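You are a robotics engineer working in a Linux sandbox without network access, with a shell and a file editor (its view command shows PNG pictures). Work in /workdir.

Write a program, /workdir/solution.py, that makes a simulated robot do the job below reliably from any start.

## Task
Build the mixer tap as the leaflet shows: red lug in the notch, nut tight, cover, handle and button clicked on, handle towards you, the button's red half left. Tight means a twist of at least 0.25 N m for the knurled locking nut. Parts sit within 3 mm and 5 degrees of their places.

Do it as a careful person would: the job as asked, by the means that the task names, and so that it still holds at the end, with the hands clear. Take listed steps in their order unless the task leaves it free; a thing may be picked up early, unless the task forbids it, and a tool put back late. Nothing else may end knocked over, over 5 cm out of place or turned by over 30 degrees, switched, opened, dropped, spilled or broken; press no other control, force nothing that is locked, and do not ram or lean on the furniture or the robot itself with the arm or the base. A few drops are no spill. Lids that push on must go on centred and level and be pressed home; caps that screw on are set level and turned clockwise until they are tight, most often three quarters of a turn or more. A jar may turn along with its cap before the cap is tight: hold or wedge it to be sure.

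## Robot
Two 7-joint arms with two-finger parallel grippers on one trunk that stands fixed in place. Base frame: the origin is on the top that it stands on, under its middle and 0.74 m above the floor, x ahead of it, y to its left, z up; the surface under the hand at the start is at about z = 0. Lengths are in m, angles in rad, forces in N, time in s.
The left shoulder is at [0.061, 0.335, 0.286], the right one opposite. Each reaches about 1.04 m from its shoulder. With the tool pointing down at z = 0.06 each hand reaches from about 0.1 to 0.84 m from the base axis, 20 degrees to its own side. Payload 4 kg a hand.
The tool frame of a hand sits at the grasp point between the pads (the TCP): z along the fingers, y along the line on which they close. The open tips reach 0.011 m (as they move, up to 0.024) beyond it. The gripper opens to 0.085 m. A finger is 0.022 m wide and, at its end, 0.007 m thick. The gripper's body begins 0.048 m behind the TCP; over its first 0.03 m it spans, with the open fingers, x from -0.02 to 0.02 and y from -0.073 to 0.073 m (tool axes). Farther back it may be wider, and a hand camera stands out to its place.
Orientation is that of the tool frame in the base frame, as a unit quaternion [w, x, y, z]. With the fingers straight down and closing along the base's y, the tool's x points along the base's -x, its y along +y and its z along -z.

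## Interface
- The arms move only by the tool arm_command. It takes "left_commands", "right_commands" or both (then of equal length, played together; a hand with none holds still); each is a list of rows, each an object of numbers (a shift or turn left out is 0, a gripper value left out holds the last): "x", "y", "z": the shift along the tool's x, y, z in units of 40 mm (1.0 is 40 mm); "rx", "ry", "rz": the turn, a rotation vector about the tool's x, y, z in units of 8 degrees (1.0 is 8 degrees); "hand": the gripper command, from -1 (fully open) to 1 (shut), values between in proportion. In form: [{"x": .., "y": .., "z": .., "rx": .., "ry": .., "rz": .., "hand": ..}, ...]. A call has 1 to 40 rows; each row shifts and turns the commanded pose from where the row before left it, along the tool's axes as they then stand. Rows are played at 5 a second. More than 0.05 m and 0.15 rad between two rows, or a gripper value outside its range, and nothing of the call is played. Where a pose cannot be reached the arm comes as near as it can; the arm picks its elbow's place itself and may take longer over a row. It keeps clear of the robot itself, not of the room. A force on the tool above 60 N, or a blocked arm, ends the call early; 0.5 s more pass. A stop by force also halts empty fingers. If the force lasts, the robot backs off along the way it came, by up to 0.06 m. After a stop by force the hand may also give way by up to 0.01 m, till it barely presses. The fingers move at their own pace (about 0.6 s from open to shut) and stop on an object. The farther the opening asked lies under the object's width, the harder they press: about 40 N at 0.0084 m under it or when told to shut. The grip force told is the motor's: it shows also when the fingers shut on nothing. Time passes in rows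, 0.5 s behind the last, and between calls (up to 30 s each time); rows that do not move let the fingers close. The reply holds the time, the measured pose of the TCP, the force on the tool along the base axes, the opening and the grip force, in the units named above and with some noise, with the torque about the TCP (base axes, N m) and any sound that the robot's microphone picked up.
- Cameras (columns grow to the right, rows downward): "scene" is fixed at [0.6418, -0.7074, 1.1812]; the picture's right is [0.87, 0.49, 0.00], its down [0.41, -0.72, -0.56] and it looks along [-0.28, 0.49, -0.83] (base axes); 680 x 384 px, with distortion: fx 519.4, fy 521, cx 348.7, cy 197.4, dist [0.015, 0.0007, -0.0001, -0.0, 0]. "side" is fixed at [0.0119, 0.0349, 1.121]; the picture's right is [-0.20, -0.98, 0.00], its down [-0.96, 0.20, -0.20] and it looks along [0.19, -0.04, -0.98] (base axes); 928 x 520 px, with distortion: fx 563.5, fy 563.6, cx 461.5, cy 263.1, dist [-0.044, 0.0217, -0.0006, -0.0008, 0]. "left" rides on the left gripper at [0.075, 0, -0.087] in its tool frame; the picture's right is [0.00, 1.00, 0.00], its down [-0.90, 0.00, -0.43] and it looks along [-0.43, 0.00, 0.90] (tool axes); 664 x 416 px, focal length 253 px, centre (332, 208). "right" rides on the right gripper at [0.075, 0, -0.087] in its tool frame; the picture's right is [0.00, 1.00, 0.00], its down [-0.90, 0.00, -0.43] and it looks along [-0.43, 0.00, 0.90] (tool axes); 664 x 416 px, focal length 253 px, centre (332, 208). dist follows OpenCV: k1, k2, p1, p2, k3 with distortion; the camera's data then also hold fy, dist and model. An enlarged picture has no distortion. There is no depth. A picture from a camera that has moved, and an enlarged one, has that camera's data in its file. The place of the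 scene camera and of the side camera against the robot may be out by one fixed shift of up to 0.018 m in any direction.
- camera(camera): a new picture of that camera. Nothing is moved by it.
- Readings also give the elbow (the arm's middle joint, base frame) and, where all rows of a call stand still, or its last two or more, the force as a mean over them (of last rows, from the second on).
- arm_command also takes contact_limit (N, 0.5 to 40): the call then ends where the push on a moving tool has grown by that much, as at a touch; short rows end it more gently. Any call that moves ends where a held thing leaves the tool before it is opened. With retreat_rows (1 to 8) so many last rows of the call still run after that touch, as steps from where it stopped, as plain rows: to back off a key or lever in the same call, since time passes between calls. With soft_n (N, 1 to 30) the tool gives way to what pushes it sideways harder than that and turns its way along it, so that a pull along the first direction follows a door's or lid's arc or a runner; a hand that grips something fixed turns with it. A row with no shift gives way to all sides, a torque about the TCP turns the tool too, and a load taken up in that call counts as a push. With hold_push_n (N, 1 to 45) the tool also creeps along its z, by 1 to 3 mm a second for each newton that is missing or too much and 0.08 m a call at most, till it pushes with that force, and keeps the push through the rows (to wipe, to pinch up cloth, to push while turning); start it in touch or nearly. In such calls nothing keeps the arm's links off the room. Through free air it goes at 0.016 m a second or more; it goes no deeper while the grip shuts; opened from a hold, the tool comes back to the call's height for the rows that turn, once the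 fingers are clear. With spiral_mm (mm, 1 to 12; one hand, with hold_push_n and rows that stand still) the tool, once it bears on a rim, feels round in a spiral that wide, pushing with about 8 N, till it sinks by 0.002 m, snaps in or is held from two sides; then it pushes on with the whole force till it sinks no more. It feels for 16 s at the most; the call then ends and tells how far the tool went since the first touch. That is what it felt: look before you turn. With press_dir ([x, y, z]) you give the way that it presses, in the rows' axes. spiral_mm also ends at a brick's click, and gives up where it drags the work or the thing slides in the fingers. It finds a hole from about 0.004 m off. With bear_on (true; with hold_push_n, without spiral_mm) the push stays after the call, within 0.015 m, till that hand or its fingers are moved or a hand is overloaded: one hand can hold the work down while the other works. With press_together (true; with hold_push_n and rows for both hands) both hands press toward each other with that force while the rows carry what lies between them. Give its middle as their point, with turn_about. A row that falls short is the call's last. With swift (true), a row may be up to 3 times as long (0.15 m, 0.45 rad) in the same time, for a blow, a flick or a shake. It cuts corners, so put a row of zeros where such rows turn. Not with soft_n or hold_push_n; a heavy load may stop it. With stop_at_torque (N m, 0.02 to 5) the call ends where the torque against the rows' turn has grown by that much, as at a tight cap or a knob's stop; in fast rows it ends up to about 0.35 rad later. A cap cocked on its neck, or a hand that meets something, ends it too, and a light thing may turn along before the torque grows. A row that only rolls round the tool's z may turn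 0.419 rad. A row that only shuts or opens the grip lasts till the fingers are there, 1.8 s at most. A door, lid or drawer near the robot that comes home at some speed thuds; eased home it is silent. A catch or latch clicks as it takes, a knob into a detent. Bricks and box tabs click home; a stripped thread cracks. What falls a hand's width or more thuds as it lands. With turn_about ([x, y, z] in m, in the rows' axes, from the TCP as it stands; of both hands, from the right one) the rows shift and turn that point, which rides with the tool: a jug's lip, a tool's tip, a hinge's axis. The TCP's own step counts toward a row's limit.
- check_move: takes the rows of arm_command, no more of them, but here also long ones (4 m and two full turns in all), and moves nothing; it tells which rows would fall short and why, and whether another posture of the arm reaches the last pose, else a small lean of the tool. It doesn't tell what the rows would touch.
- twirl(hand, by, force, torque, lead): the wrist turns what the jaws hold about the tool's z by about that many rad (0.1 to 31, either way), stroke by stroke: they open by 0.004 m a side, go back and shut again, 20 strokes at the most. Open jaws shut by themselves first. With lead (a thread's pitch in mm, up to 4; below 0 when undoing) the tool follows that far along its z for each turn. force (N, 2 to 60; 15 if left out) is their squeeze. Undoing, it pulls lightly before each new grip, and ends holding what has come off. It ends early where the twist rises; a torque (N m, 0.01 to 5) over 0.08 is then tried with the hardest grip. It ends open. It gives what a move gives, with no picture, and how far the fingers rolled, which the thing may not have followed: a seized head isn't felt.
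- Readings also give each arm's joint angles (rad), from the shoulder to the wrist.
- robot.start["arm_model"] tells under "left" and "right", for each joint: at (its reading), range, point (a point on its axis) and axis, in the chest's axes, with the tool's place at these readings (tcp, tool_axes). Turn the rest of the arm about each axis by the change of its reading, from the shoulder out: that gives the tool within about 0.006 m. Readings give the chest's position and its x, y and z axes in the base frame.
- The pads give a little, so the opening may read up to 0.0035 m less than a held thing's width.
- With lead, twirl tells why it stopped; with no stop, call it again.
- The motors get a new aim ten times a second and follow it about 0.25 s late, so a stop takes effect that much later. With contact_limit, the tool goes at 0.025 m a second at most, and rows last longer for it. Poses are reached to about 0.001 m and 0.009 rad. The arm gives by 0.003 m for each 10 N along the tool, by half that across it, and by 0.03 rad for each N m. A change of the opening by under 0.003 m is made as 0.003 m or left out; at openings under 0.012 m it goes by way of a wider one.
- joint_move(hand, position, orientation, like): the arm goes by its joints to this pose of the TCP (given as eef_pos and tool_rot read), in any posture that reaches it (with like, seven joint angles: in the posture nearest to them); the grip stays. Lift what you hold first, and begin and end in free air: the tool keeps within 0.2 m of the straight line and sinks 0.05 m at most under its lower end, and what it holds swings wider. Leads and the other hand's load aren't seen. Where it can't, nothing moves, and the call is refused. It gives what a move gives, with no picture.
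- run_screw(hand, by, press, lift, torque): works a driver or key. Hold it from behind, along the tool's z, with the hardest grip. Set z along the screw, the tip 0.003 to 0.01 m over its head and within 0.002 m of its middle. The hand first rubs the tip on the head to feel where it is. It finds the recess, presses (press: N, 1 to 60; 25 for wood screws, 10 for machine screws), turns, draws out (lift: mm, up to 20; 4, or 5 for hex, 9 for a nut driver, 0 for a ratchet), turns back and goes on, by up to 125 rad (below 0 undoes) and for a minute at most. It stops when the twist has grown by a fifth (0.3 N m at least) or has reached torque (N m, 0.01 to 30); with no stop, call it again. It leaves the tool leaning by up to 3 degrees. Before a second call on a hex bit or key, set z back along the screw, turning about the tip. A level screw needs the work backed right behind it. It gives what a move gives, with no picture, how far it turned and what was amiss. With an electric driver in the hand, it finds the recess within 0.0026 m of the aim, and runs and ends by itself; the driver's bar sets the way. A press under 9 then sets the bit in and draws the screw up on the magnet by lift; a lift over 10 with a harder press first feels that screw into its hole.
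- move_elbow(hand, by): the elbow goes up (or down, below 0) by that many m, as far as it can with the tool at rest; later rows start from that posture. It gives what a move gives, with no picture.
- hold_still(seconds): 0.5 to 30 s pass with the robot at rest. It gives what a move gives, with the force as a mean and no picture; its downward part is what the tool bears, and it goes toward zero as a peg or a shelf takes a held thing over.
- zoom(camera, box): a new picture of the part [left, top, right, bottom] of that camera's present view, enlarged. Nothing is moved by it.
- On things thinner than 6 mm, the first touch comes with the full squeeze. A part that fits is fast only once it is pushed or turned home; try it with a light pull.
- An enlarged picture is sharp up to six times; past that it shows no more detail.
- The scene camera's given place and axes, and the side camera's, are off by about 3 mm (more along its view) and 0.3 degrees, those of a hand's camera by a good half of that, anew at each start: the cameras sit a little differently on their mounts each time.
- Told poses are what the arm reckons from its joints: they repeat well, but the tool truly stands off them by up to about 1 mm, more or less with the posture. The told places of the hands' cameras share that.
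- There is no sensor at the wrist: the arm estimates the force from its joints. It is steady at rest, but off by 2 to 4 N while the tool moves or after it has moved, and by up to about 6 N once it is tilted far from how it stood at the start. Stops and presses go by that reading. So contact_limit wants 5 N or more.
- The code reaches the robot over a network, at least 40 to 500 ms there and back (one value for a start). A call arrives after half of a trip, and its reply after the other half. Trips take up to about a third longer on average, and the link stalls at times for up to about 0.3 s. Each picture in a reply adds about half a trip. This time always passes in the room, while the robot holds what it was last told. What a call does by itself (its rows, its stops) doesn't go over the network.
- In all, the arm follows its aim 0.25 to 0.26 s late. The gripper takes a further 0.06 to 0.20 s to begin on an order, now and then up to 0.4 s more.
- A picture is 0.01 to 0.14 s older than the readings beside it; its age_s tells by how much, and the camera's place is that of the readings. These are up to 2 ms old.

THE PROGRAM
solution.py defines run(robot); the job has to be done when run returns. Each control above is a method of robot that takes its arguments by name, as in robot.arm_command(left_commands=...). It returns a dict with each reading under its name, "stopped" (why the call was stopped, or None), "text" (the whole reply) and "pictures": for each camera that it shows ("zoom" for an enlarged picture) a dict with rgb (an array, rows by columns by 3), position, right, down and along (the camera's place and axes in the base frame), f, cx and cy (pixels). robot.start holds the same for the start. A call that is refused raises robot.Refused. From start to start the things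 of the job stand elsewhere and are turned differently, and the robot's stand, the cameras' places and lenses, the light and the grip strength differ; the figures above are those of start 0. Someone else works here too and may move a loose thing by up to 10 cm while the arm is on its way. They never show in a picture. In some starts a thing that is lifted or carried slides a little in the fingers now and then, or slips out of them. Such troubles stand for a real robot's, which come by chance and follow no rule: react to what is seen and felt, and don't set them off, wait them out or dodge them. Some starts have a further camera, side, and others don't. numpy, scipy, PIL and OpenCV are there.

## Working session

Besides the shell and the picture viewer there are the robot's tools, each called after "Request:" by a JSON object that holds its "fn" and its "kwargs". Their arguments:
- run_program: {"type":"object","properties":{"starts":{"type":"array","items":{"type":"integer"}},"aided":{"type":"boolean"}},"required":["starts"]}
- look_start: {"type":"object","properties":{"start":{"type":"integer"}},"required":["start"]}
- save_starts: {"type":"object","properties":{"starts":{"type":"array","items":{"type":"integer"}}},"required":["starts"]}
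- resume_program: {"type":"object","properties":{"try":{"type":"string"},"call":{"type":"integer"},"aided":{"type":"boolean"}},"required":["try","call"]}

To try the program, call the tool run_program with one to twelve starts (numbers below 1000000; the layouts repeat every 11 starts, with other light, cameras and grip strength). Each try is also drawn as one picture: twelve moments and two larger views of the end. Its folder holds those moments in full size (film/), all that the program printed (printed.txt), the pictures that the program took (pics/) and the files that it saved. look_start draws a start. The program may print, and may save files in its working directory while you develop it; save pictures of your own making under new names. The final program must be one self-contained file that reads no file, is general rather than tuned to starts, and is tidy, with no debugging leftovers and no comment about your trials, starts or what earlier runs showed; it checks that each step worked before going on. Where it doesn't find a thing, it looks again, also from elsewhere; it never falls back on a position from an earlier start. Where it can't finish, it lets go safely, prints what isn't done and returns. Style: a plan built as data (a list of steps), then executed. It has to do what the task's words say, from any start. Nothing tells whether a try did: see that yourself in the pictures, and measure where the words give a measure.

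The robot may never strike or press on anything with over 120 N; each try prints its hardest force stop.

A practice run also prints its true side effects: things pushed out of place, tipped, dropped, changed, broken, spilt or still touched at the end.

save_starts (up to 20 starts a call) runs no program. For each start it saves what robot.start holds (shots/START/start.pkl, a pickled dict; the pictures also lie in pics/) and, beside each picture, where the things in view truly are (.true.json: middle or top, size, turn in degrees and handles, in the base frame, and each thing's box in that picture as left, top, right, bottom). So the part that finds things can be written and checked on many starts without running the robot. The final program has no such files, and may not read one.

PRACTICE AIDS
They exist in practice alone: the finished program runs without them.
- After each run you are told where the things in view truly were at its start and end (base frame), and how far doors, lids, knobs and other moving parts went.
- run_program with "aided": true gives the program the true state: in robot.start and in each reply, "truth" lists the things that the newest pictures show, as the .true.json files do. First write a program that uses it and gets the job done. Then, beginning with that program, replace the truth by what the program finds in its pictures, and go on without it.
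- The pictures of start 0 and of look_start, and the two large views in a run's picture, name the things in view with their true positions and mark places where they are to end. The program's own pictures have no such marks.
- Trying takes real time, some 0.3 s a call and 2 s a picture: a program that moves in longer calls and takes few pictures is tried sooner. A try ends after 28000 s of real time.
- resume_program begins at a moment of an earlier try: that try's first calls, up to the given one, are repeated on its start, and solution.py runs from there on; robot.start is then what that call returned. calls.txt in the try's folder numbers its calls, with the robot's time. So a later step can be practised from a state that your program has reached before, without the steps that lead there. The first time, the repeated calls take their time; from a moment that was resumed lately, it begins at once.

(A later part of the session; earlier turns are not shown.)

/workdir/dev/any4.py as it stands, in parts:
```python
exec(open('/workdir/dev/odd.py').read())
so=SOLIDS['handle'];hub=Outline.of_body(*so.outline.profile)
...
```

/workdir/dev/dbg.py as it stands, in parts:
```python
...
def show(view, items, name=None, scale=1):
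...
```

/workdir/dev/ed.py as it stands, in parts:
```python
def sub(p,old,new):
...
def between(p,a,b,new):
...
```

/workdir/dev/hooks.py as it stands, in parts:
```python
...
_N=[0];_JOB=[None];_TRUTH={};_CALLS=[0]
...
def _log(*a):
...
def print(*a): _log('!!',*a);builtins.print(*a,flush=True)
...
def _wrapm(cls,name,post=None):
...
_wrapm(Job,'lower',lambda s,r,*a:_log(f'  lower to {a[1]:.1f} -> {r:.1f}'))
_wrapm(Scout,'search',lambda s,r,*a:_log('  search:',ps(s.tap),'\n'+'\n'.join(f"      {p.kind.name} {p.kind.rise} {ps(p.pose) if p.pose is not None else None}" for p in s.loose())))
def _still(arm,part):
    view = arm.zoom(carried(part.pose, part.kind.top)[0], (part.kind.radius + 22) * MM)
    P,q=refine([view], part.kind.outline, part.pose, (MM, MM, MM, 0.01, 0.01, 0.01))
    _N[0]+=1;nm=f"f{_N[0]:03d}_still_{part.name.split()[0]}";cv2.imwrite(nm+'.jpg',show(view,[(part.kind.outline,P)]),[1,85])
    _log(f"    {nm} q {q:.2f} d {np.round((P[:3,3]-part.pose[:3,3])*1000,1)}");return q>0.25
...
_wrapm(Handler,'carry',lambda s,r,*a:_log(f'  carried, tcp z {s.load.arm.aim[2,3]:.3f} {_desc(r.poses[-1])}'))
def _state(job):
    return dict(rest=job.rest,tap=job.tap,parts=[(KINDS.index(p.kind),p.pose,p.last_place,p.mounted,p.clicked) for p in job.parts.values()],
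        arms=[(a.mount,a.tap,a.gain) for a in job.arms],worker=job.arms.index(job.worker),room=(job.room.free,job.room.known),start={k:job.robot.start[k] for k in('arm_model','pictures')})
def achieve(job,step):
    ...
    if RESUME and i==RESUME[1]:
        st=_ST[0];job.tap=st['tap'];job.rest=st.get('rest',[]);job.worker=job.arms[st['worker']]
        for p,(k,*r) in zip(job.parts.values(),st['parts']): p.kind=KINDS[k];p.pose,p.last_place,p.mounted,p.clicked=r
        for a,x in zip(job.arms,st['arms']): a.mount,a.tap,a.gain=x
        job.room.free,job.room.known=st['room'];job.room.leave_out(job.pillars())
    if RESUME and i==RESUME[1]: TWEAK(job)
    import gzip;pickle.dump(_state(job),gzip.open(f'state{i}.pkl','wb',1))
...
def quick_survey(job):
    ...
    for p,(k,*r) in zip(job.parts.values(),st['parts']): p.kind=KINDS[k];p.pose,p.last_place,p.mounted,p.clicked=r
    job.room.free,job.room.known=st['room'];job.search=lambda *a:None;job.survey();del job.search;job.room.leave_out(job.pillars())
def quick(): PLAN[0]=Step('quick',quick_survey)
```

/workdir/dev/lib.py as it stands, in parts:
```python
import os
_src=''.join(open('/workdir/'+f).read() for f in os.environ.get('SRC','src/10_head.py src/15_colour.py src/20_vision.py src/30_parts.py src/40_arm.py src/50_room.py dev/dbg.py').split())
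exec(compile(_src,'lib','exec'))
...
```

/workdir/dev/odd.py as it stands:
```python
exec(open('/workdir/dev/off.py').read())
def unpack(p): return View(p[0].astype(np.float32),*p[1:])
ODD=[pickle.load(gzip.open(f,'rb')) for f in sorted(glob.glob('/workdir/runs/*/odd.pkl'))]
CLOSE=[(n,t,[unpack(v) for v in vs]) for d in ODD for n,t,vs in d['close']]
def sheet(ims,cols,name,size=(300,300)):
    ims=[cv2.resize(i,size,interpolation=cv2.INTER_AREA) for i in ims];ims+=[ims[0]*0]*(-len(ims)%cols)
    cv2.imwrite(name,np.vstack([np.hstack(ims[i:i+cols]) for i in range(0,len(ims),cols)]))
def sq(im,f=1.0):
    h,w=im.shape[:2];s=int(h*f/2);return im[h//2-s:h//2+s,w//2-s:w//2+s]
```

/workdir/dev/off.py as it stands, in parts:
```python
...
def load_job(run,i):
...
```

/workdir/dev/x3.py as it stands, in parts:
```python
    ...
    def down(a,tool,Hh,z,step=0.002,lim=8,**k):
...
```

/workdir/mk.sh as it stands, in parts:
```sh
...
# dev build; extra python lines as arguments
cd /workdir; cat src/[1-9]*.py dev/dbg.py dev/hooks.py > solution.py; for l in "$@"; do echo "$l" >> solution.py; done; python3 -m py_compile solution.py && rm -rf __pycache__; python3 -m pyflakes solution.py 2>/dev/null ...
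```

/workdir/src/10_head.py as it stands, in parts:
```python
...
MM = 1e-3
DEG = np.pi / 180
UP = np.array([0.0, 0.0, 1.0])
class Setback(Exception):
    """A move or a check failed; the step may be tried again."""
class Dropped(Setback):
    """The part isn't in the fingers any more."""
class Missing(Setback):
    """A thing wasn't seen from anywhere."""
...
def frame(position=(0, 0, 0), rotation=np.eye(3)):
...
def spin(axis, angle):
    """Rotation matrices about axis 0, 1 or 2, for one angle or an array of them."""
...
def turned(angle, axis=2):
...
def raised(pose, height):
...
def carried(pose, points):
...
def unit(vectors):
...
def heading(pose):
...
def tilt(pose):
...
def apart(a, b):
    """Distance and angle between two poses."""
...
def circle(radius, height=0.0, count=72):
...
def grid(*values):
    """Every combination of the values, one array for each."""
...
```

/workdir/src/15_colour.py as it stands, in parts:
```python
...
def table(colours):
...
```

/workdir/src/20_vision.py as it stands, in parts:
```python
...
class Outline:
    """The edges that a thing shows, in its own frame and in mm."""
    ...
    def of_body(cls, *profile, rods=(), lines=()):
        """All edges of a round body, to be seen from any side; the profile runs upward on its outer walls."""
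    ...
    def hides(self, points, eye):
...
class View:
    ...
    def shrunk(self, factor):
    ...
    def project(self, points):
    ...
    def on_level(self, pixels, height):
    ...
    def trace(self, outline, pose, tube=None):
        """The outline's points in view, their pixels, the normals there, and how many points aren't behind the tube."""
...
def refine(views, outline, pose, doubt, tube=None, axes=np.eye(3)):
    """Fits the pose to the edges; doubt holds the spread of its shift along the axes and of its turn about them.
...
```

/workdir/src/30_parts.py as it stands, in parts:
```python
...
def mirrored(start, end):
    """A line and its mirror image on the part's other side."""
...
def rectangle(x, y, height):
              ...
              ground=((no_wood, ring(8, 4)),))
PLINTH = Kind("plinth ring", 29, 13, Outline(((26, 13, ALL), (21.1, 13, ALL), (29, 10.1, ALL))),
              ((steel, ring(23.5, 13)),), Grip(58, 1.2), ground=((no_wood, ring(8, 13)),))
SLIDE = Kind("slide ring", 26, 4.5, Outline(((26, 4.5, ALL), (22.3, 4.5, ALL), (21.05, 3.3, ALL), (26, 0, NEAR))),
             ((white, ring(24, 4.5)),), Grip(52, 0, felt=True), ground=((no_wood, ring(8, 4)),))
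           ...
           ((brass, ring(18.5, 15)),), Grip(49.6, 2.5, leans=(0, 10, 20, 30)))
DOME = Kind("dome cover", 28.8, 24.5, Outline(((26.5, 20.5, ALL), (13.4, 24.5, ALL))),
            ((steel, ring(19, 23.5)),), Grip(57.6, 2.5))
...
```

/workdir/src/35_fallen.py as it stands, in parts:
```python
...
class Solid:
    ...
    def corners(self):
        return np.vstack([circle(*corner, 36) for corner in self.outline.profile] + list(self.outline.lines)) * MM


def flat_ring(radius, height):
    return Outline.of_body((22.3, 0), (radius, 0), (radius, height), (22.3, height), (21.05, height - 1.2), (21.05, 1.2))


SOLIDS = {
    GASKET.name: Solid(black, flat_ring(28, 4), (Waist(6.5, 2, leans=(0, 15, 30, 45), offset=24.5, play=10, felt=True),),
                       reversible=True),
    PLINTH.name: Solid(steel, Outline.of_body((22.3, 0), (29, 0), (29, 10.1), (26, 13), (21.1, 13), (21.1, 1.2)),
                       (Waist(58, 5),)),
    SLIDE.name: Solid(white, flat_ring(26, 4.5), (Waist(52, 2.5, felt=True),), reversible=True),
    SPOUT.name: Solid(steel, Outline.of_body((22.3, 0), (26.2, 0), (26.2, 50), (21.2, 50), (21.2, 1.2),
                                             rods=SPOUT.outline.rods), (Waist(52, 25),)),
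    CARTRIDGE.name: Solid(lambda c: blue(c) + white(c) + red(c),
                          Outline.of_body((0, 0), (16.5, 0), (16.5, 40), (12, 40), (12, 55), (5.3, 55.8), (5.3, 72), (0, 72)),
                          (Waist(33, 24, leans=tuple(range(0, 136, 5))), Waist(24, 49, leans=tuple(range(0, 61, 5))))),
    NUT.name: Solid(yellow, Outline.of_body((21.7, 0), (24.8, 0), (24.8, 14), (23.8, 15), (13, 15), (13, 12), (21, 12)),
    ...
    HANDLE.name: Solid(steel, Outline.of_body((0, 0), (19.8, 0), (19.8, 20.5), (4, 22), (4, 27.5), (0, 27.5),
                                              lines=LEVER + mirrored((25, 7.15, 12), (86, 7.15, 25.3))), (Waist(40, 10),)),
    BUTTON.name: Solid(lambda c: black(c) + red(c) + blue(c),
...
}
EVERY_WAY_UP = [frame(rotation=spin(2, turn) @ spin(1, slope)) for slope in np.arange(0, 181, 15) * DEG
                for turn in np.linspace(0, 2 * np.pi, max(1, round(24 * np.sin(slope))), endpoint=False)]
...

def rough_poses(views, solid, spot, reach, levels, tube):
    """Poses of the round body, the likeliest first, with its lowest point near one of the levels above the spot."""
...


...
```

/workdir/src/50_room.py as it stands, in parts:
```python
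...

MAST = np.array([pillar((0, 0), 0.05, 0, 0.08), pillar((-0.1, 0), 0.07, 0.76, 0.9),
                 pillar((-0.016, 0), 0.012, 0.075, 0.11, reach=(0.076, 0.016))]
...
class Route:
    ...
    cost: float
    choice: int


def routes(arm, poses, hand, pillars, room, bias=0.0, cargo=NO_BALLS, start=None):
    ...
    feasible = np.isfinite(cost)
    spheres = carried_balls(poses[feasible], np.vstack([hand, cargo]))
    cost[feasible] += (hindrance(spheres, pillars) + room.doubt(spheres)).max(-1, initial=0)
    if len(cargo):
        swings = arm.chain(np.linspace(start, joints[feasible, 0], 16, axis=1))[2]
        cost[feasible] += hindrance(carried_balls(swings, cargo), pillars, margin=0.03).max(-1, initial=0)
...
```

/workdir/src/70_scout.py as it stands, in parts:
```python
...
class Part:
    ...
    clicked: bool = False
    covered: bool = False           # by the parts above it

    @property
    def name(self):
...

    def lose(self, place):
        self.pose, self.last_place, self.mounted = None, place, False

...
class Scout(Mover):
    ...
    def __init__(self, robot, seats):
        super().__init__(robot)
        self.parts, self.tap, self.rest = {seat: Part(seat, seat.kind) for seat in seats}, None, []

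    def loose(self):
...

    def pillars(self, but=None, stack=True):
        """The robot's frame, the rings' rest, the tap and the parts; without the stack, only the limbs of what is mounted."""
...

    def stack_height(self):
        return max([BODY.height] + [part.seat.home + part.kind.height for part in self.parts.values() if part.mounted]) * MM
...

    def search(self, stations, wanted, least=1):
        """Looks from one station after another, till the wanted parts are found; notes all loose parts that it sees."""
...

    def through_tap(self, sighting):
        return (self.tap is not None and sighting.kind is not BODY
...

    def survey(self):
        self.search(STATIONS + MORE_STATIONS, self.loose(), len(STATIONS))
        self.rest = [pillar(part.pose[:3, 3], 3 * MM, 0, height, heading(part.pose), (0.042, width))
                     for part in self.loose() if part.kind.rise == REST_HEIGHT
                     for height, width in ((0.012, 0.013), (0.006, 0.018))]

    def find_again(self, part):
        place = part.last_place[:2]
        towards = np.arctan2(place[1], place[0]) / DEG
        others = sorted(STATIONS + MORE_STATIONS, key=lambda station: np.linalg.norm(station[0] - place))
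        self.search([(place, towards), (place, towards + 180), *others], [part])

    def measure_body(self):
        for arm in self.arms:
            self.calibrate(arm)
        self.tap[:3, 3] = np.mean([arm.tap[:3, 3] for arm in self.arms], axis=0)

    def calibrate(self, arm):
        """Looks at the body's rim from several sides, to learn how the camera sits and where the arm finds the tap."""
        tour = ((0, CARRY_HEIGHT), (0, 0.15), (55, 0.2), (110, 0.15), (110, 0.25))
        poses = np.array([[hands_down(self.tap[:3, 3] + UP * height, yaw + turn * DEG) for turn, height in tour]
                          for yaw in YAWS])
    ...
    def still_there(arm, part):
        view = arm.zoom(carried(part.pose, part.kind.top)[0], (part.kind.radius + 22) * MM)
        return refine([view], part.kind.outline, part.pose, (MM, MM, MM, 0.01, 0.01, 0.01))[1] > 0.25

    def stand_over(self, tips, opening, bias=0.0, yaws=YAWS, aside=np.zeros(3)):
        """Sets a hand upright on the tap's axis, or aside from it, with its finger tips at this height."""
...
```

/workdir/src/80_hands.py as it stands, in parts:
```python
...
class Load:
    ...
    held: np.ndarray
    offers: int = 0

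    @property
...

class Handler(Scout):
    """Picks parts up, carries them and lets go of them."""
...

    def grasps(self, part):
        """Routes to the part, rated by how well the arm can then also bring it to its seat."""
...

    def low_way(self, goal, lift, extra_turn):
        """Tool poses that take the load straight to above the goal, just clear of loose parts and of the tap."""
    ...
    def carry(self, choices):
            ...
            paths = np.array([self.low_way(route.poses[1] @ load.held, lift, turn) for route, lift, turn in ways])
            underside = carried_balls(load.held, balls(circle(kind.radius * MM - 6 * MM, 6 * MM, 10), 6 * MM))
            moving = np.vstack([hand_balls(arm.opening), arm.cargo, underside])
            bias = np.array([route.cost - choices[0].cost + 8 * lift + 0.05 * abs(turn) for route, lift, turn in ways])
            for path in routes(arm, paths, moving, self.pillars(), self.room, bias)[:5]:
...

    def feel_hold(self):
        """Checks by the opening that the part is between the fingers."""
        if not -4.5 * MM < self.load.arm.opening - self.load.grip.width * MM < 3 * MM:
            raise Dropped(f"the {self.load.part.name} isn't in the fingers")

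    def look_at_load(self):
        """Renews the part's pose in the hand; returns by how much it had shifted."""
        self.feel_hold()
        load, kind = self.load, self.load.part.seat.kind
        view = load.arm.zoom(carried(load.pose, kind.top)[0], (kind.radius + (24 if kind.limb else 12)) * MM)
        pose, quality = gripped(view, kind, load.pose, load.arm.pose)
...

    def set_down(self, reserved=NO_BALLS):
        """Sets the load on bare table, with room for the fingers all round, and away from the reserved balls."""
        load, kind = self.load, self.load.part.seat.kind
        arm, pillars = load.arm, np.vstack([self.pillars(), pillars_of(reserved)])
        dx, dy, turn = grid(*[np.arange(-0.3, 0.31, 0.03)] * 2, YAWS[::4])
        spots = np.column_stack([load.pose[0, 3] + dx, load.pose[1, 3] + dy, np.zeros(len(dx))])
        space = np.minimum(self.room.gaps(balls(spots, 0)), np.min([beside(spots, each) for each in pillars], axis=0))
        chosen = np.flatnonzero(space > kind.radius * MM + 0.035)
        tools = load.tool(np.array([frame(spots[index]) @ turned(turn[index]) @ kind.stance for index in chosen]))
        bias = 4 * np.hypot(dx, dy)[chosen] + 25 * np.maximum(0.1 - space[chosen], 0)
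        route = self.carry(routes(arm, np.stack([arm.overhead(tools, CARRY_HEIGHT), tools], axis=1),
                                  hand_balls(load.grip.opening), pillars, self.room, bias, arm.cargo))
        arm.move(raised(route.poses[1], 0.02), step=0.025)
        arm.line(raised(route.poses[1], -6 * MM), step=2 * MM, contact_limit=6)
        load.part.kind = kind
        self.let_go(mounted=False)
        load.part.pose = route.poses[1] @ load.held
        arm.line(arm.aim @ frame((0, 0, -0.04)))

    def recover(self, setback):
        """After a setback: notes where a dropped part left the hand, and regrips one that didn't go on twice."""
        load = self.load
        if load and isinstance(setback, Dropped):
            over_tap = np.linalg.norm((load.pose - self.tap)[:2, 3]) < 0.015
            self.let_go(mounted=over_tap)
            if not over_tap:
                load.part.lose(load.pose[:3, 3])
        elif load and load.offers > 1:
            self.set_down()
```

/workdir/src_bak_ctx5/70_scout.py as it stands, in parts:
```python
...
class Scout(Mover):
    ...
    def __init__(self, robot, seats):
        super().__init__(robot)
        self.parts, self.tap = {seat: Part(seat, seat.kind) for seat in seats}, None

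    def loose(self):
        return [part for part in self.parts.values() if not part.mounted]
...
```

View /workdir/my/prof.png

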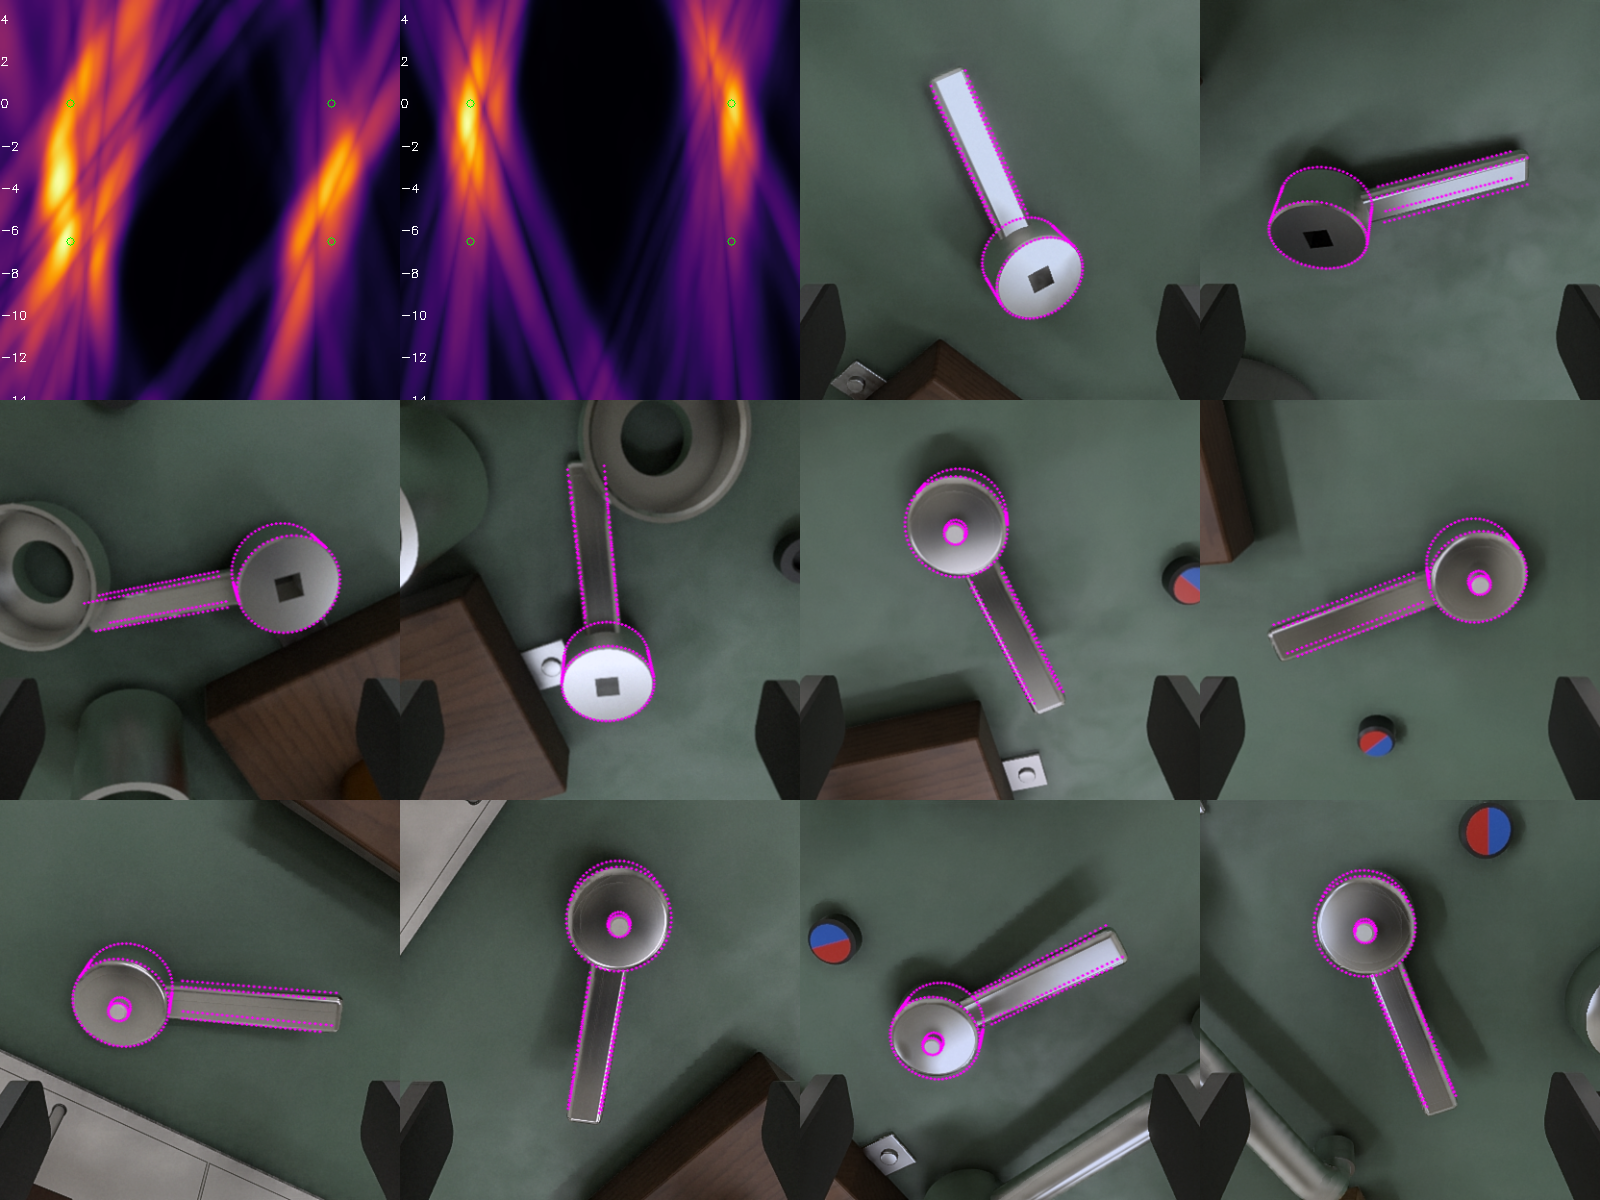

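```bash
cd /workdir; python3 - <<'EOF'
exec(open('dev/ed.py').read())
p='src/35_fallen.py'
sub(p,'''lines=LEVER + mirrored((25, 7.15, 12), (86, 7.15, 25.3))), (Waist(40, 10),)),''',
 '''lines=LEVER + mirrored((26, 7, 14.3), (87, 7, 27.6)) + rectangle(4.7, 4.7, 0)),
                       (Waist(40, 10),)),''')
between(p,'def rough_poses',None,'''def rough_poses(views, solid, spot, levels, tube):
    """Poses of the round body near the spot, the likeliest first, with its lowest point near one of the levels."""
    hub = Outline.of_body(*solid.outline.profile)
    step = np.linalg.norm(spot - views[0].eye) / views[0].f
    across = np.arange(-SPOT_REACH, SPOT_REACH, step)
    shifts = np.stack(np.meshgrid(across, across, np.arange(-5 * MM, 6 * MM, max(2 * step, 2 * MM))), axis=-1)
    votes = []
    for way_up, level in product(EVERY_WAY_UP, levels):
        centred = way_up @ frame(-solid.skin.mean(0))
        pivot = np.append(spot[:2], level + 2 * MM - carried(centred, solid.skin)[:, 2].min())
        if centred[2, 2] > -0.01 or not solid.reversible:
            votes.append(vote(views, hub, frame(pivot) @ centred, pivot, shifts.reshape(len(across), -1, 3), tube))
    distinct = []
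    for _, pose in sorted(votes, key=lambda each: -each[0]):
        if all(pose[:3, 2] @ other[:3, 2] < 0.92 or apart(pose, other)[0] > 10 * step for other in distinct):
            distinct.append(pose)
            yield refine(views, hub, pose, LOOSE_FIT, tube)[0]


def tumbled(views, kind, spot, levels, tube, pillars):
    """Fits a part that lies any way up near the spot, above the table and outside the pillars."""
    solid, size = SOLIDS[kind.name], np.hypot(kind.radius, kind.height / 2) * MM
    coarse, finer = ([view.shrunk(min(1, pixels / size * np.linalg.norm(spot - view.eye) / view.f)) for view in views]
                     for pixels in (26, 52))
    limb, best = replace(solid.outline, circles=solid.outline.circles[:1]), (0, None, 0)
    for pose in islice(rough_poses(coarse, solid, spot, levels, tube), 24 if kind.limb else 12):
        if kind.limb:
            pose = max((vote(coarse, limb, pose @ turned(angle), pose[:3, 3], np.zeros((1, 1, 3)), tube)
                        for angle in np.arange(0, 360, 3) * DEG), key=lambda each: each[0])[1]
        for scale in coarse, finer, views:
            pose, quality = refine(scale, solid.outline, pose, LOOSE_FIT, tube)
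        traces = [view.trace(solid.outline, pose, tube) for view in views]
        met, count = quality * sum(len(trace[0]) for trace in traces), max(sum(trace[3] for trace in traces), 120)
        inside = gaps(balls(carried(pose, solid.skin), 0), pillars) < -2 * MM
        if (met - 0.2 * count > best[0] and inside.mean() < 0.25 and carried(pose, solid.corners)[:, 2].min() > -4 * MM
                and np.mean([solid.coloured(view, pose) for view in views]) > 0.45):
            best = (met - 0.2 * count, pose, met / count)
    return best[1:]


''')
sub(p,'''        return np.vstack([circle(*corner, 36) for corner in self.outline.profile] + list(self.outline.lines)) * MM
''','''        return np.vstack([circle(*corner, 36) for corner in self.outline.profile] + list(self.outline.lines)) * MM

    def coloured(self, view, pose):
        """The share of the faces in sight that show the part's colour, or mirror the table's."""
        shown = self.skin[~self.outline.hides(self.skin, carried(np.linalg.inv(pose), view.eye)[0])]
        return painted(view, ((lambda c: np.minimum(self.colour(c) + table(c), 1), shown / MM),), pose)

    def landings(self, tools, hand):
        """For tool poses in the part's frame: the part's least tilted poses on the table that leave room for the hand."""
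        slopes = np.arange(0, 181, 3)[:, None] * DEG
        ups = np.cos(slopes) * UP + np.sin(slopes) * unit(-tools[:, None, :3, 2] * [1, 1, 0] + [1e-9, 0, 0])
        spheres = carried_balls(tools, hand)
        hand_low = (ups @ np.swapaxes(spheres[..., :3], 1, 2) - TABLE_MARGIN * hand[:, 3]).min(-1)
        part_low = (ups @ self.corners[::3].T).min(-1)
        first = np.arange(len(tools)), np.argmax(hand_low > part_low - 5 * MM, axis=1)
        rotations = Rotation.from_rotvec(unit(np.cross(ups[first], UP)) * slopes[first[1]]).as_matrix()
        return np.array([frame(-UP * low, rotation) for low, rotation in zip(np.minimum(hand_low, part_low)[first], rotations)])
''')
sub(p,'EVERY_WAY_UP = [','''SPOT_REACH = 28 * MM
LOOSE_FIT = (3 * MM, 3 * MM, 3 * MM, 0.15, 0.15, 0.15)
EVERY_WAY_UP = [''')

p='src/50_room.py'
sub(p,'''MAST = np.array''','''TABLE_MARGIN = 1.25     # balls of the hand keep this many radii above the table
MAST = np.array''')
sub(p,'''    cost[feasible] += (hindrance(spheres, pillars) + room.doubt(spheres)).max(-1, initial=0)
''','''    cost[feasible] += (hindrance(spheres, pillars) + room.doubt(spheres)).max(-1, initial=0)
    cost[feasible] += np.where((spheres[..., 2] - TABLE_MARGIN * spheres[..., 3])[..., :HAND_BALLS].min((1, 2), initial=0) < -3 * MM, np.inf, 0)
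''') if 0 else None
sub(p,'    choice: int\n','    choice: object\n')

p='src/70_scout.py'
sub(p,'''    covered: bool = False           # by the parts above it
''','''    covered: bool = False           # by the parts above it
    askew: bool = False             # it lies in none of the ways that KINDS describes
''')
sub(p,'self.pose, self.last_place, self.mounted = None, place, False','self.pose, self.last_place, self.mounted, self.askew = None, place, False, False')
between(p,'    def pillars(self, but=None','    def stack_height','''    def things(self, but=None, stack=True):
        """The tap's body and the parts; without the stack, only the limbs of what is mounted."""
        body = [pillar(self.tap[:3, 3], BODY.radius * MM, 0, BODY.height * MM)] if stack and self.tap is not None else []
        return np.vstack(body + [part.pillars()[int(part.mounted and not stack):]
                                 for part in self.parts.values() if part is not but])

    def pillars(self, but=None, stack=True):
        return np.vstack([self.frame_parts, *self.woodwork, *self.brackets, self.things(but, stack)])

''')
sub(p,'''        self.parts, self.tap, self.rest = {seat: Part(seat, seat.kind) for seat in seats}, None, []
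''','''        self.parts, self.tap = {seat: Part(seat, seat.kind) for seat in seats}, None
        self.woodwork, self.brackets = [], []
''')
between(p,'    def search(self','    def through_tap','''    def scour(self, stations):
        """Yields the view from each station that can be reached, once the loose parts that show have been noted."""
        found = []
        for station in stations:
            try:
                view = self.look_down(*station)
            except Setback:
                continue
            names = [part.name for part in self.loose()] + [BODY.name] * (self.tap is None)
            found += [each for each in sightings(view, names) if not self.through_tap(each)]
            self.note(agreed(found, names), view)
            yield view

''')
between(p,'    def survey(self)','    def measure_body','''    def survey(self):
        missing = [BODY.name]
        for count, _ in enumerate(self.scour(STATIONS + MORE_STATIONS), 1):
            missing = [part.name for part in self.loose() if part.pose is None] + [BODY.name] * (self.tap is None)
            self.note_fixtures()
            if count >= len(STATIONS) and not missing:
                return
        raise Missing("not found: " + ", ".join(missing))

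    def note_fixtures(self):
        """The rest under the thin rings, the tap's block, and the brackets that hold it."""
        self.woodwork = [pillar(part.pose[:3, 3], 3 * MM, 0, height, heading(part.pose), (0.042, width))
                         for part in self.loose() if part.kind.rise == REST_HEIGHT
                         for height, width in ((0.012, 0.013), (0.006, 0.018))]
        if self.tap is not None:
            self.woodwork.append(pillar(self.tap[:3, 3], 3 * MM, 0, 0.03, heading(self.tap), (0.052, 0.072)))
            self.brackets = [pillar(place, 3 * MM, 0, 0.005, heading(self.tap), (0.009, 0.009))
                             for place in carried(self.tap, [(0, -0.085, 0), (0, 0.085, 0)])]
        self.room.leave_out(self.pillars())

''')
sub(p,'''        view = arm.zoom(carried(part.pose, part.kind.top)[0], (part.kind.radius + 22) * MM)
        return refine([view], part.kind.outline, part.pose, (MM, MM, MM, 0.01, 0.01, 0.01))[1] > 0.25
''','''        view = arm.zoom(carried(part.pose, part.kind.top)[0], (part.kind.radius + 22) * MM)
        outline = SOLIDS[part.name].outline if part.askew else part.kind.outline
        return refine([view], outline, part.pose, (MM, MM, MM, 0.01, 0.01, 0.01))[1] > 0.25
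''')
open('src/75_seeker.py','w').write('''# ---------------------------------------------------------------- finding a part that was lost

MOST_LOOKS = 12


class Seeker(Scout):
    """Finds a part again that was moved or dropped, whichever way it lies now."""

    def find_again(self, part):
        place, tried = part.last_place[:2], []
        towards = np.arctan2(place[1], place[0]) / DEG
        others = sorted(STATIONS + MORE_STATIONS, key=lambda station: np.linalg.norm(station[0] - place))
        over_tap = np.linalg.norm(place - self.tap[:2, 3]) < 0.06
        on_tap = [self.tap[:3, 3] + UP * (self.stack_height() - 0.035)] * int(over_tap)
        for view in self.scour([(place, towards), (place, towards + 180), *others]):
            upright, part.pose = [] if part.pose is None else [part.pose[:3, 3] * [1, 1, 0]], None
            for spot in upright + self.odd_spots(view, part) + on_tap:
                if len(tried) < MOST_LOOKS and all(np.linalg.norm(spot - other) > 0.7 * SPOT_REACH for other in tried):
                    tried.append(spot)
                    if self.examine(part, spot):
                        self.room.leave_out(self.pillars())
                        return
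        raise Missing(f"not found: {part.name}")

    def odd_spots(self, view, part, count=2):
        """Places where a view from above shows the part's colour, and nothing that is known to stand there."""
        small = view.shrunk(1 / 3)
        colour = SOLIDS[part.name].colour(small.rgb)
        pixels = np.argwhere(colour > 0.5)
        sights = balls([small.on_level(pixels[:, ::-1], height) for height in np.arange(0.003, 0.4, 0.012)], 0)
        new = (self.room.gaps(sights) > 0).all(0)
        arms = [pillars_of(arm.all_balls(arm.joints)) for arm in self.arms]
        new[new] = (gaps(sights[:, new], np.vstack([self.frame_parts, *self.brackets, self.things(), *arms])) > 4 * MM).all(0)
        marked = np.zeros_like(colour)
        marked[tuple(pixels[new].T)] = 1
        spread = np.hypot(part.kind.radius, part.kind.height / 2) / 3
        areas, spots = cv2.GaussianBlur(marked, (0, 0), spread) * 2 * np.pi * spread ** 2, []
        for _ in range(count):
            _, area, _, pixel = cv2.minMaxLoc(areas)
            if area > 1.5 * spread:
                spots.append(small.on_level(pixel, 0.02) * [1, 1, 0])
            cv2.circle(areas, pixel, int(2.5 * spread), 0, -1)
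        return spots

    def look_round(self, spot, radius):
        """Close views of the spot from three sides."""
        height, yaw, turn, side = grid((0.1, 0.14, 0.19), YAWS, np.array([100, 60, 30]) * DEG, range(5))
        aside = np.vstack([(0, 0, 0), circle(0.05, count=4)])[side]
        poses = hands_down((spot + aside + UP * height[:, None])[:, None], yaw[:, None] + np.outer(turn, (0, 0, 1, 2)))
        poses[:, 0] = at_least(poses[:, 0], CARRY_HEIGHT)
        sights = balls(np.linspace(spot + UP * 0.05, (poses[:, 1:] @ CAMERA)[..., :3, 3], 12), 5 * MM)
        bias = 8 * height - 1.5 * turn + 0.5 * (side > 0) + (gaps(sights, self.things()) < 0).any(0).sum(-1)
        route = self.take(route for arm in self.arms for route in routes(
            arm, poses, hand_balls(FULL_OPENING), self.pillars(), self.room, bias + 0.3 * (arm is not self.worker)))
        if route.arm.opening < FULL_OPENING - 5 * MM:
            route.arm.set_opening(FULL_OPENING)
        for pose in route.poses[1:]:
            route.arm.move(pose)
            yield route.arm.zoom(spot + UP * 0.02, radius)

    def examine(self, part, spot):
        """Tells whether the part lies on the spot or up to some 35 mm above it, and notes how."""
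        kind = part.seat.kind
        try:
            views = list(self.look_round(spot, 0.105 if kind.limb else kind.radius * MM + 0.045))
        except Setback:
            return False
        tube = np.append(self.tap[:2, 3], [min(self.stack_height(), BODY.height * MM), 0.022])
        pose, quality = tumbled(views, kind, spot, spot[2] + np.arange(3) * 0.014, tube, self.things())
        if quality < 0.4:
            return False
        part.kind, part.pose, part.askew = kind, pose, True
        flat = frame(pose[:3, 3] * [1, 1, 0], spin(2, heading(pose)))
        usual = max((lying(view, lay, flat @ lay.stance, 3 * MM) for lay in KINDS if lay.name == kind.name for view in views),
                    key=lambda each: each.score)
        if usual.score > 0.3 and apart(usual.pose, pose)[0] < 4 * MM and usual.pose[:3, 2] @ pose[:3, 2] > np.cos(8 * DEG):
            part.kind, part.pose, part.askew = usual.kind, usual.pose, False
        return True


''')

p='src/80_hands.py'
sub(p,'class Handler(Scout)','class Handler(Seeker)')
sub(p,'''    offers: int = 0
''','''    unfit: bool = False     # it can't be mounted as it is held
    offers: int = 0
''')
between(p,'    def grasps(self','    def low_way','''    def ways_to(self, tools, hand, pillars, bias):
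        """Routes of either arm to the tool poses, from a place to look from, and up again."""
        look = tools @ frame((0, 0, -LOOK_BACK))
        for arm in self.arms:
            poses = np.stack([arm.overhead(look, CARRY_HEIGHT), look, tools, arm.overhead(tools, CARRY_HEIGHT)], axis=1)
            yield from routes(arm, poses, hand, pillars, self.room, bias)[:24]

    def grasps(self, part):
        """Routes to the part, rated by how well the arm can then also bring it to its seat."""
        grip = part.kind.grip
        grips, leans = grip.poses()
        turns = [part.seat.turn * DEG] if part.kind.marks else YAWS[::4]
        for route in self.ways_to(part.pose @ grips, hand_balls(grip.opening), self.pillars(but=part), 3 * np.abs(leans)):
            for onward in self.ways_on(route.arm, part, np.linalg.inv(grips[route.choice]), turns, route.joints[-1])[:1]:
                yield replace(route, cost=route.cost + onward.cost, choice=grip)

    def rescues(self, part):
        """Routes to a part that lies askew, rated by how near to upright the hand can then set it down."""
        solid, pillars = SOLIDS[part.name], np.vstack([self.pillars(but=part), part.pillars()[1:]])
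        for waist in solid.waists:
            (grips, off_centre), hand = waist.poses(), hand_balls(waist.opening)
            spheres = carried_balls(part.pose @ grips, np.vstack([hand, hand_balls(waist.width * MM)]))
            clear = (spheres[..., 2] - TABLE_MARGIN * spheres[..., 3]).min(-1) > (-1 if waist.felt else 2) * MM
            clear &= (part.pose @ grips)[:, 2, 2] < -0.2
            if clear.any():
                tools, landings = part.pose @ grips[clear], solid.landings(grips[clear], hand)
                leans = np.arccos(-tools[:, 2, 2]) ** 2 + np.arccos(-(landings @ grips[clear])[:, 2, 2]) ** 2
                bias = 12 * np.arccos(landings[:, 2, 2]) + leans + 0.1 * off_centre[clear]
                yield from (replace(route, choice=waist) for route in self.ways_to(tools, hand, pillars, bias))

    def fetch(self, part):
        """Takes the part so that it can be mounted; one that lies askew is first set upright."""
        for _ in range(6):
            if part.pose is None:
                self.find_again(part)
            route = self.take(self.rescues(part) if part.askew else self.grasps(part))
            load = Load(route.arm, part, route.choice, np.linalg.solve(route.poses[2], part.pose), unfit=part.askew)
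            load.arm.set_opening(load.grip.opening)
            load.arm.move(route.poses[1])
            if not (part.askew or self.look_closely(load.arm, part)):
                continue
            back = 0.045 if part.askew else min(0.045, (part.kind.height - load.grip.tips + 4) * MM)
            load.arm.settle(load.tool(part.pose) @ frame((0, 0, -back)))
            if self.still_there(load.arm, part):
                self.grasp(load)
                if not load.unfit:
                    return
                self.set_down()
            elif part.askew:
                part.lose(part.pose[:3, 3])
        raise Setback(f"the {part.name} isn't where it was seen")

    def grasp(self, load):
        arm, part, grip = load.arm, load.part, load.grip
        goal = load.tool(part.pose)
        arm.line(raised(goal, -4 * MM * grip.felt), step=(2 if grip.felt else 4) * MM, contact_limit=6)
        if (goal - arm.pose)[:3, 3] @ goal[:3, 2] > 2.5 * MM:
            arm.line(arm.aim @ frame((0, 0, -0.04)))
            part.lose(part.pose[:3, 3])
            raise Setback(f"the fingers met something on their way to the {part.name}")
        arm.set_opening(grip.width * MM - SQUEEZE)
        load.held = np.linalg.solve(arm.pose, part.pose)
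        self.load, part.pose = load, None
        arm.loaded, arm.cargo = True, carried_balls(load.held, part.kind.limb_balls)
        self.feel_hold()
        arm.line(raised(arm.aim, 0.035), step=8 * MM)
        self.feel_hold()

''')
sub(p,'''            underside = carried_balls(load.held, balls(circle(kind.radius * MM - 6 * MM, 6 * MM, 10), 6 * MM))
            moving = np.vstack([hand_balls(arm.opening), arm.cargo, underside])
''','''            rims = np.vstack([circle(kind.radius - 6, height, 10) for height in (6, kind.height - 6)]) * MM
            moving = np.vstack([hand_balls(arm.opening), arm.cargo, carried_balls(load.held, balls(rims, 6 * MM))])
''')
between(p,'    def feel_hold','    def look_at_load','''    def feel_hold(self):
        """Checks by the opening that the part is between the fingers, and as it was taken."""
        load, width = self.load, self.load.grip.width * MM
        if load.arm.opening < max(width - SQUEEZE, 0) + 1.5 * MM:
            raise Dropped(f"the {load.part.name} isn't in the fingers")
        if not load.unfit and not -4.5 * MM < load.arm.opening - width < 3 * MM:
            load.unfit = True
            raise Setback(f"the {load.part.name} has turned in the fingers")

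''')
between(p,'    def set_down',None,'''    def set_down(self, reserved=NO_BALLS):
        """Sets the load on bare table, away from the reserved balls: upright, or as near to that as the hand can."""
        load, kind = self.load, self.load.part.seat.kind
        arm, pillars, hand = load.arm, np.vstack([self.pillars(), pillars_of(reserved)]), hand_balls(load.grip.opening)
        landing = SOLIDS[kind.name].landings(np.linalg.inv(load.held)[None], hand)[0]
        dx, dy, turn = grid(*[np.arange(-0.3, 0.31, 0.03)] * 2, YAWS[::3])
        spots = np.column_stack([load.pose[0, 3] + dx, load.pose[1, 3] + dy, np.zeros(len(dx))])
        space = np.minimum(self.room.gaps(balls(spots, 0)), np.min([beside(spots, each) for each in pillars], axis=0))
        chosen = np.flatnonzero(space > kind.radius * MM + 0.035)
        tools = load.tool(np.reshape([frame(spots[index], spin(2, turn[index])) for index in chosen], (-1, 4, 4)) @ landing)
        bias = (4 * np.hypot(dx, dy)[chosen] + 25 * np.maximum(0.1 - space[chosen], 0)
                + 0.3 * np.abs(tools[:, :3, 1] - arm.aim[:3, 1]).sum(-1))
        route = self.carry(routes(arm, np.stack([arm.overhead(tools, CARRY_HEIGHT), tools], axis=1),
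                                  hand, pillars, self.room, bias, arm.cargo))
        arm.move(raised(route.poses[1], 0.025), step=0.025)
        arm.line(raised(route.poses[1], -3 * MM), step=2 * MM, contact_limit=6)
        self.let_go(mounted=False)
        load.part.kind, load.part.pose = kind, route.poses[1] @ load.held
        if load.unfit:
            load.part.lose(load.part.pose[:3, 3])
        arm.line(arm.aim @ frame((0, 0, -0.05)), step=0.01)

    def recover(self, setback):
        """After a setback: notes where a dropped part left the hand, and regrips one that doesn't go on."""
        load = self.load
        if load and isinstance(setback, Dropped):
            over_tap = np.linalg.norm((load.pose - self.tap)[:2, 3]) < 0.015
            self.let_go(mounted=over_tap)
            if not over_tap:
                load.part.lose(load.pose[:3, 3])
        elif load and (load.unfit or load.offers > 1):
            self.set_down()


''')
sub('src/50_room.py','''    spheres = carried_balls(poses[feasible], np.vstack([hand, cargo]))
    cost[feasible] += (hindrance(spheres, pillars) + room.doubt(spheres)).max(-1, initial=0)
''','''    spheres = carried_balls(poses[feasible], np.vstack([hand, cargo]))
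    cost[feasible] += (hindrance(spheres, pillars) + room.doubt(spheres)).max(-1, initial=0)
    cost[feasible] += np.where((spheres[..., 2] < spheres[..., 3] - 5 * MM).any((1, 2)), np.inf, 0)
''')
p='dev/hooks.py'
sub(p,"_wrapm(Scout,'search',lambda s,r,*a:_log('  search:'","_wrapm(Scout,'survey',lambda s,r,*a:_log('  search:'")
sub(p,"P,q=refine([view], part.kind.outline, part.pose,","ol=SOLIDS[part.name].outline if part.askew else part.kind.outline\n    P,q=refine([view], ol, part.pose,")
sub(p,"show(view,[(part.kind.outline,P)]),[1,85])","show(view,[(ol,P)]),[1,85])")
sub(p,"dict(rest=job.rest,","dict(woodwork=job.woodwork,brackets=job.brackets,")
sub(p,"job.rest=st.get('rest',[]);","")
sub(p,"        job.room.free,job.room.known=st['room'];job.room.leave_out(job.pillars())\n","        job.room.free,job.room.known=st['room'];job.note_fixtures();job.woodwork=st.get('woodwork',job.woodwork)\n")
sub(p,"job.search=lambda *a:None;job.survey();del job.search;job.room.leave_out(job.pillars())","job.note_fixtures()")
sub(p,"def _state(job):","""_tumbled=tumbled
def tumbled(views,kind,spot,levels,tube,pillars):
    t0=time.time();P,q=_tumbled(views,kind,spot,levels,tube,pillars);_N[0]+=1;nm=f"f{_N[0]:03d}_tumbled_{kind.name.split()[0]}"
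    cv2.imwrite(nm+'.jpg',np.hstack([show(v,[] if P is None else [(SOLIDS[kind.name].outline,P,tube)])[:,100:-100] for v in views]),[1,85])
    pickle.dump(dict(views=[(np.clip(v.rgb,0,255).astype(np.uint8),v.pose,v.f,v.centre) for v in views],args=(KINDS.index(kind),spot,levels,tube,pillars),fit=P,q=q),open(nm+'.pkl','wb'))
    _log(f"    {nm} q {q:.2f} spot {np.round(spot*1000)} "+('' if P is None else f"xyz {np.round(P[:3,3]*1000)} tilt {tilt(P)/DEG:.0f}")+f" {time.time()-t0:.0f}s");return P,q
_wrapm(Seeker,'odd_spots',lambda s,r,v,p:(_log('  odd spots',np.round(np.reshape(r,(-1,3))[:,:2]*1000).tolist()),cv2.imwrite(f'mosaic{_CALLS[0]}.jpg',show(v,[]))))
_wrapm(Seeker,'examine',lambda s,r,p,spot:_log('  examine',r,'askew' if p.askew else ''))
_set_down=Handler.set_down
def _sd(self,*a):
    l=self.load;_log(f"  set down at tilt {tilt(SOLIDS[l.part.name].landings(np.linalg.inv(l.held)[None],hand_balls(l.grip.opening))[0])/DEG:.0f} from {tilt(l.pose)/DEG:.0f}");_set_down(self,*a)
Handler.set_down=_sd
def _state(job):""")
sub('dev/off.py',"job.room.leave_out(job.pillars())","job.note_fixtures();job.woodwork=st.get('woodwork',job.woodwork)")
EOF
./mk.sh; cat > dev/any5.py <<'EOF'
exec(open('/workdir/dev/odd.py').read())
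job=load_job('048_start1',2);d=ODD[0]
class FA:
    def __init__(s,b): s.b=b;s.joints=None
    def all_balls(s,j): return s.b
ims=[]
for p,ab in d['stations']:
    v=unpack(p);job.arms=[FA(b) for b in ab];im=show(v,[])
    for b in job.brackets+job.woodwork:
        c=np.array([[sx*(b[6]+b[3]),sy*(b[7]+b[3]),b[2]+b[4]] for sx,sy in((1,1),(1,-1),(-1,-1),(-1,1))])
        cv2.polylines(im,[v.project(carried(frame((b[0],b[1],0),spin(2,b[5])),c)).astype(np.int32)],True,(0,255,255))
    for part in job.loose(): part.pose=None if part.name not in('slide ring',) else part.pose
    for part in job.loose():
        if part.name in('spout','slide ring','dome cover','handle'): continue
        t0=time.time()
        for s in job.odd_spots(v,part,6 if part.name=='plinth ring' else 2):
            u=tuple(v.project(s+UP*0.02).astype(int));cv2.drawMarker(im,u,(255,0,255),0,14,2);cv2.putText(im,part.name[:3],u,0,0.7,(255,255,0),2)
    ims.append(im[100:-100,100:-100])
print(time.time()-t0);sheet(ims,2,'my/spots.png',(800,800))
EOF
python3 dev/any5.py
```

```text
0.9684739112854004
```

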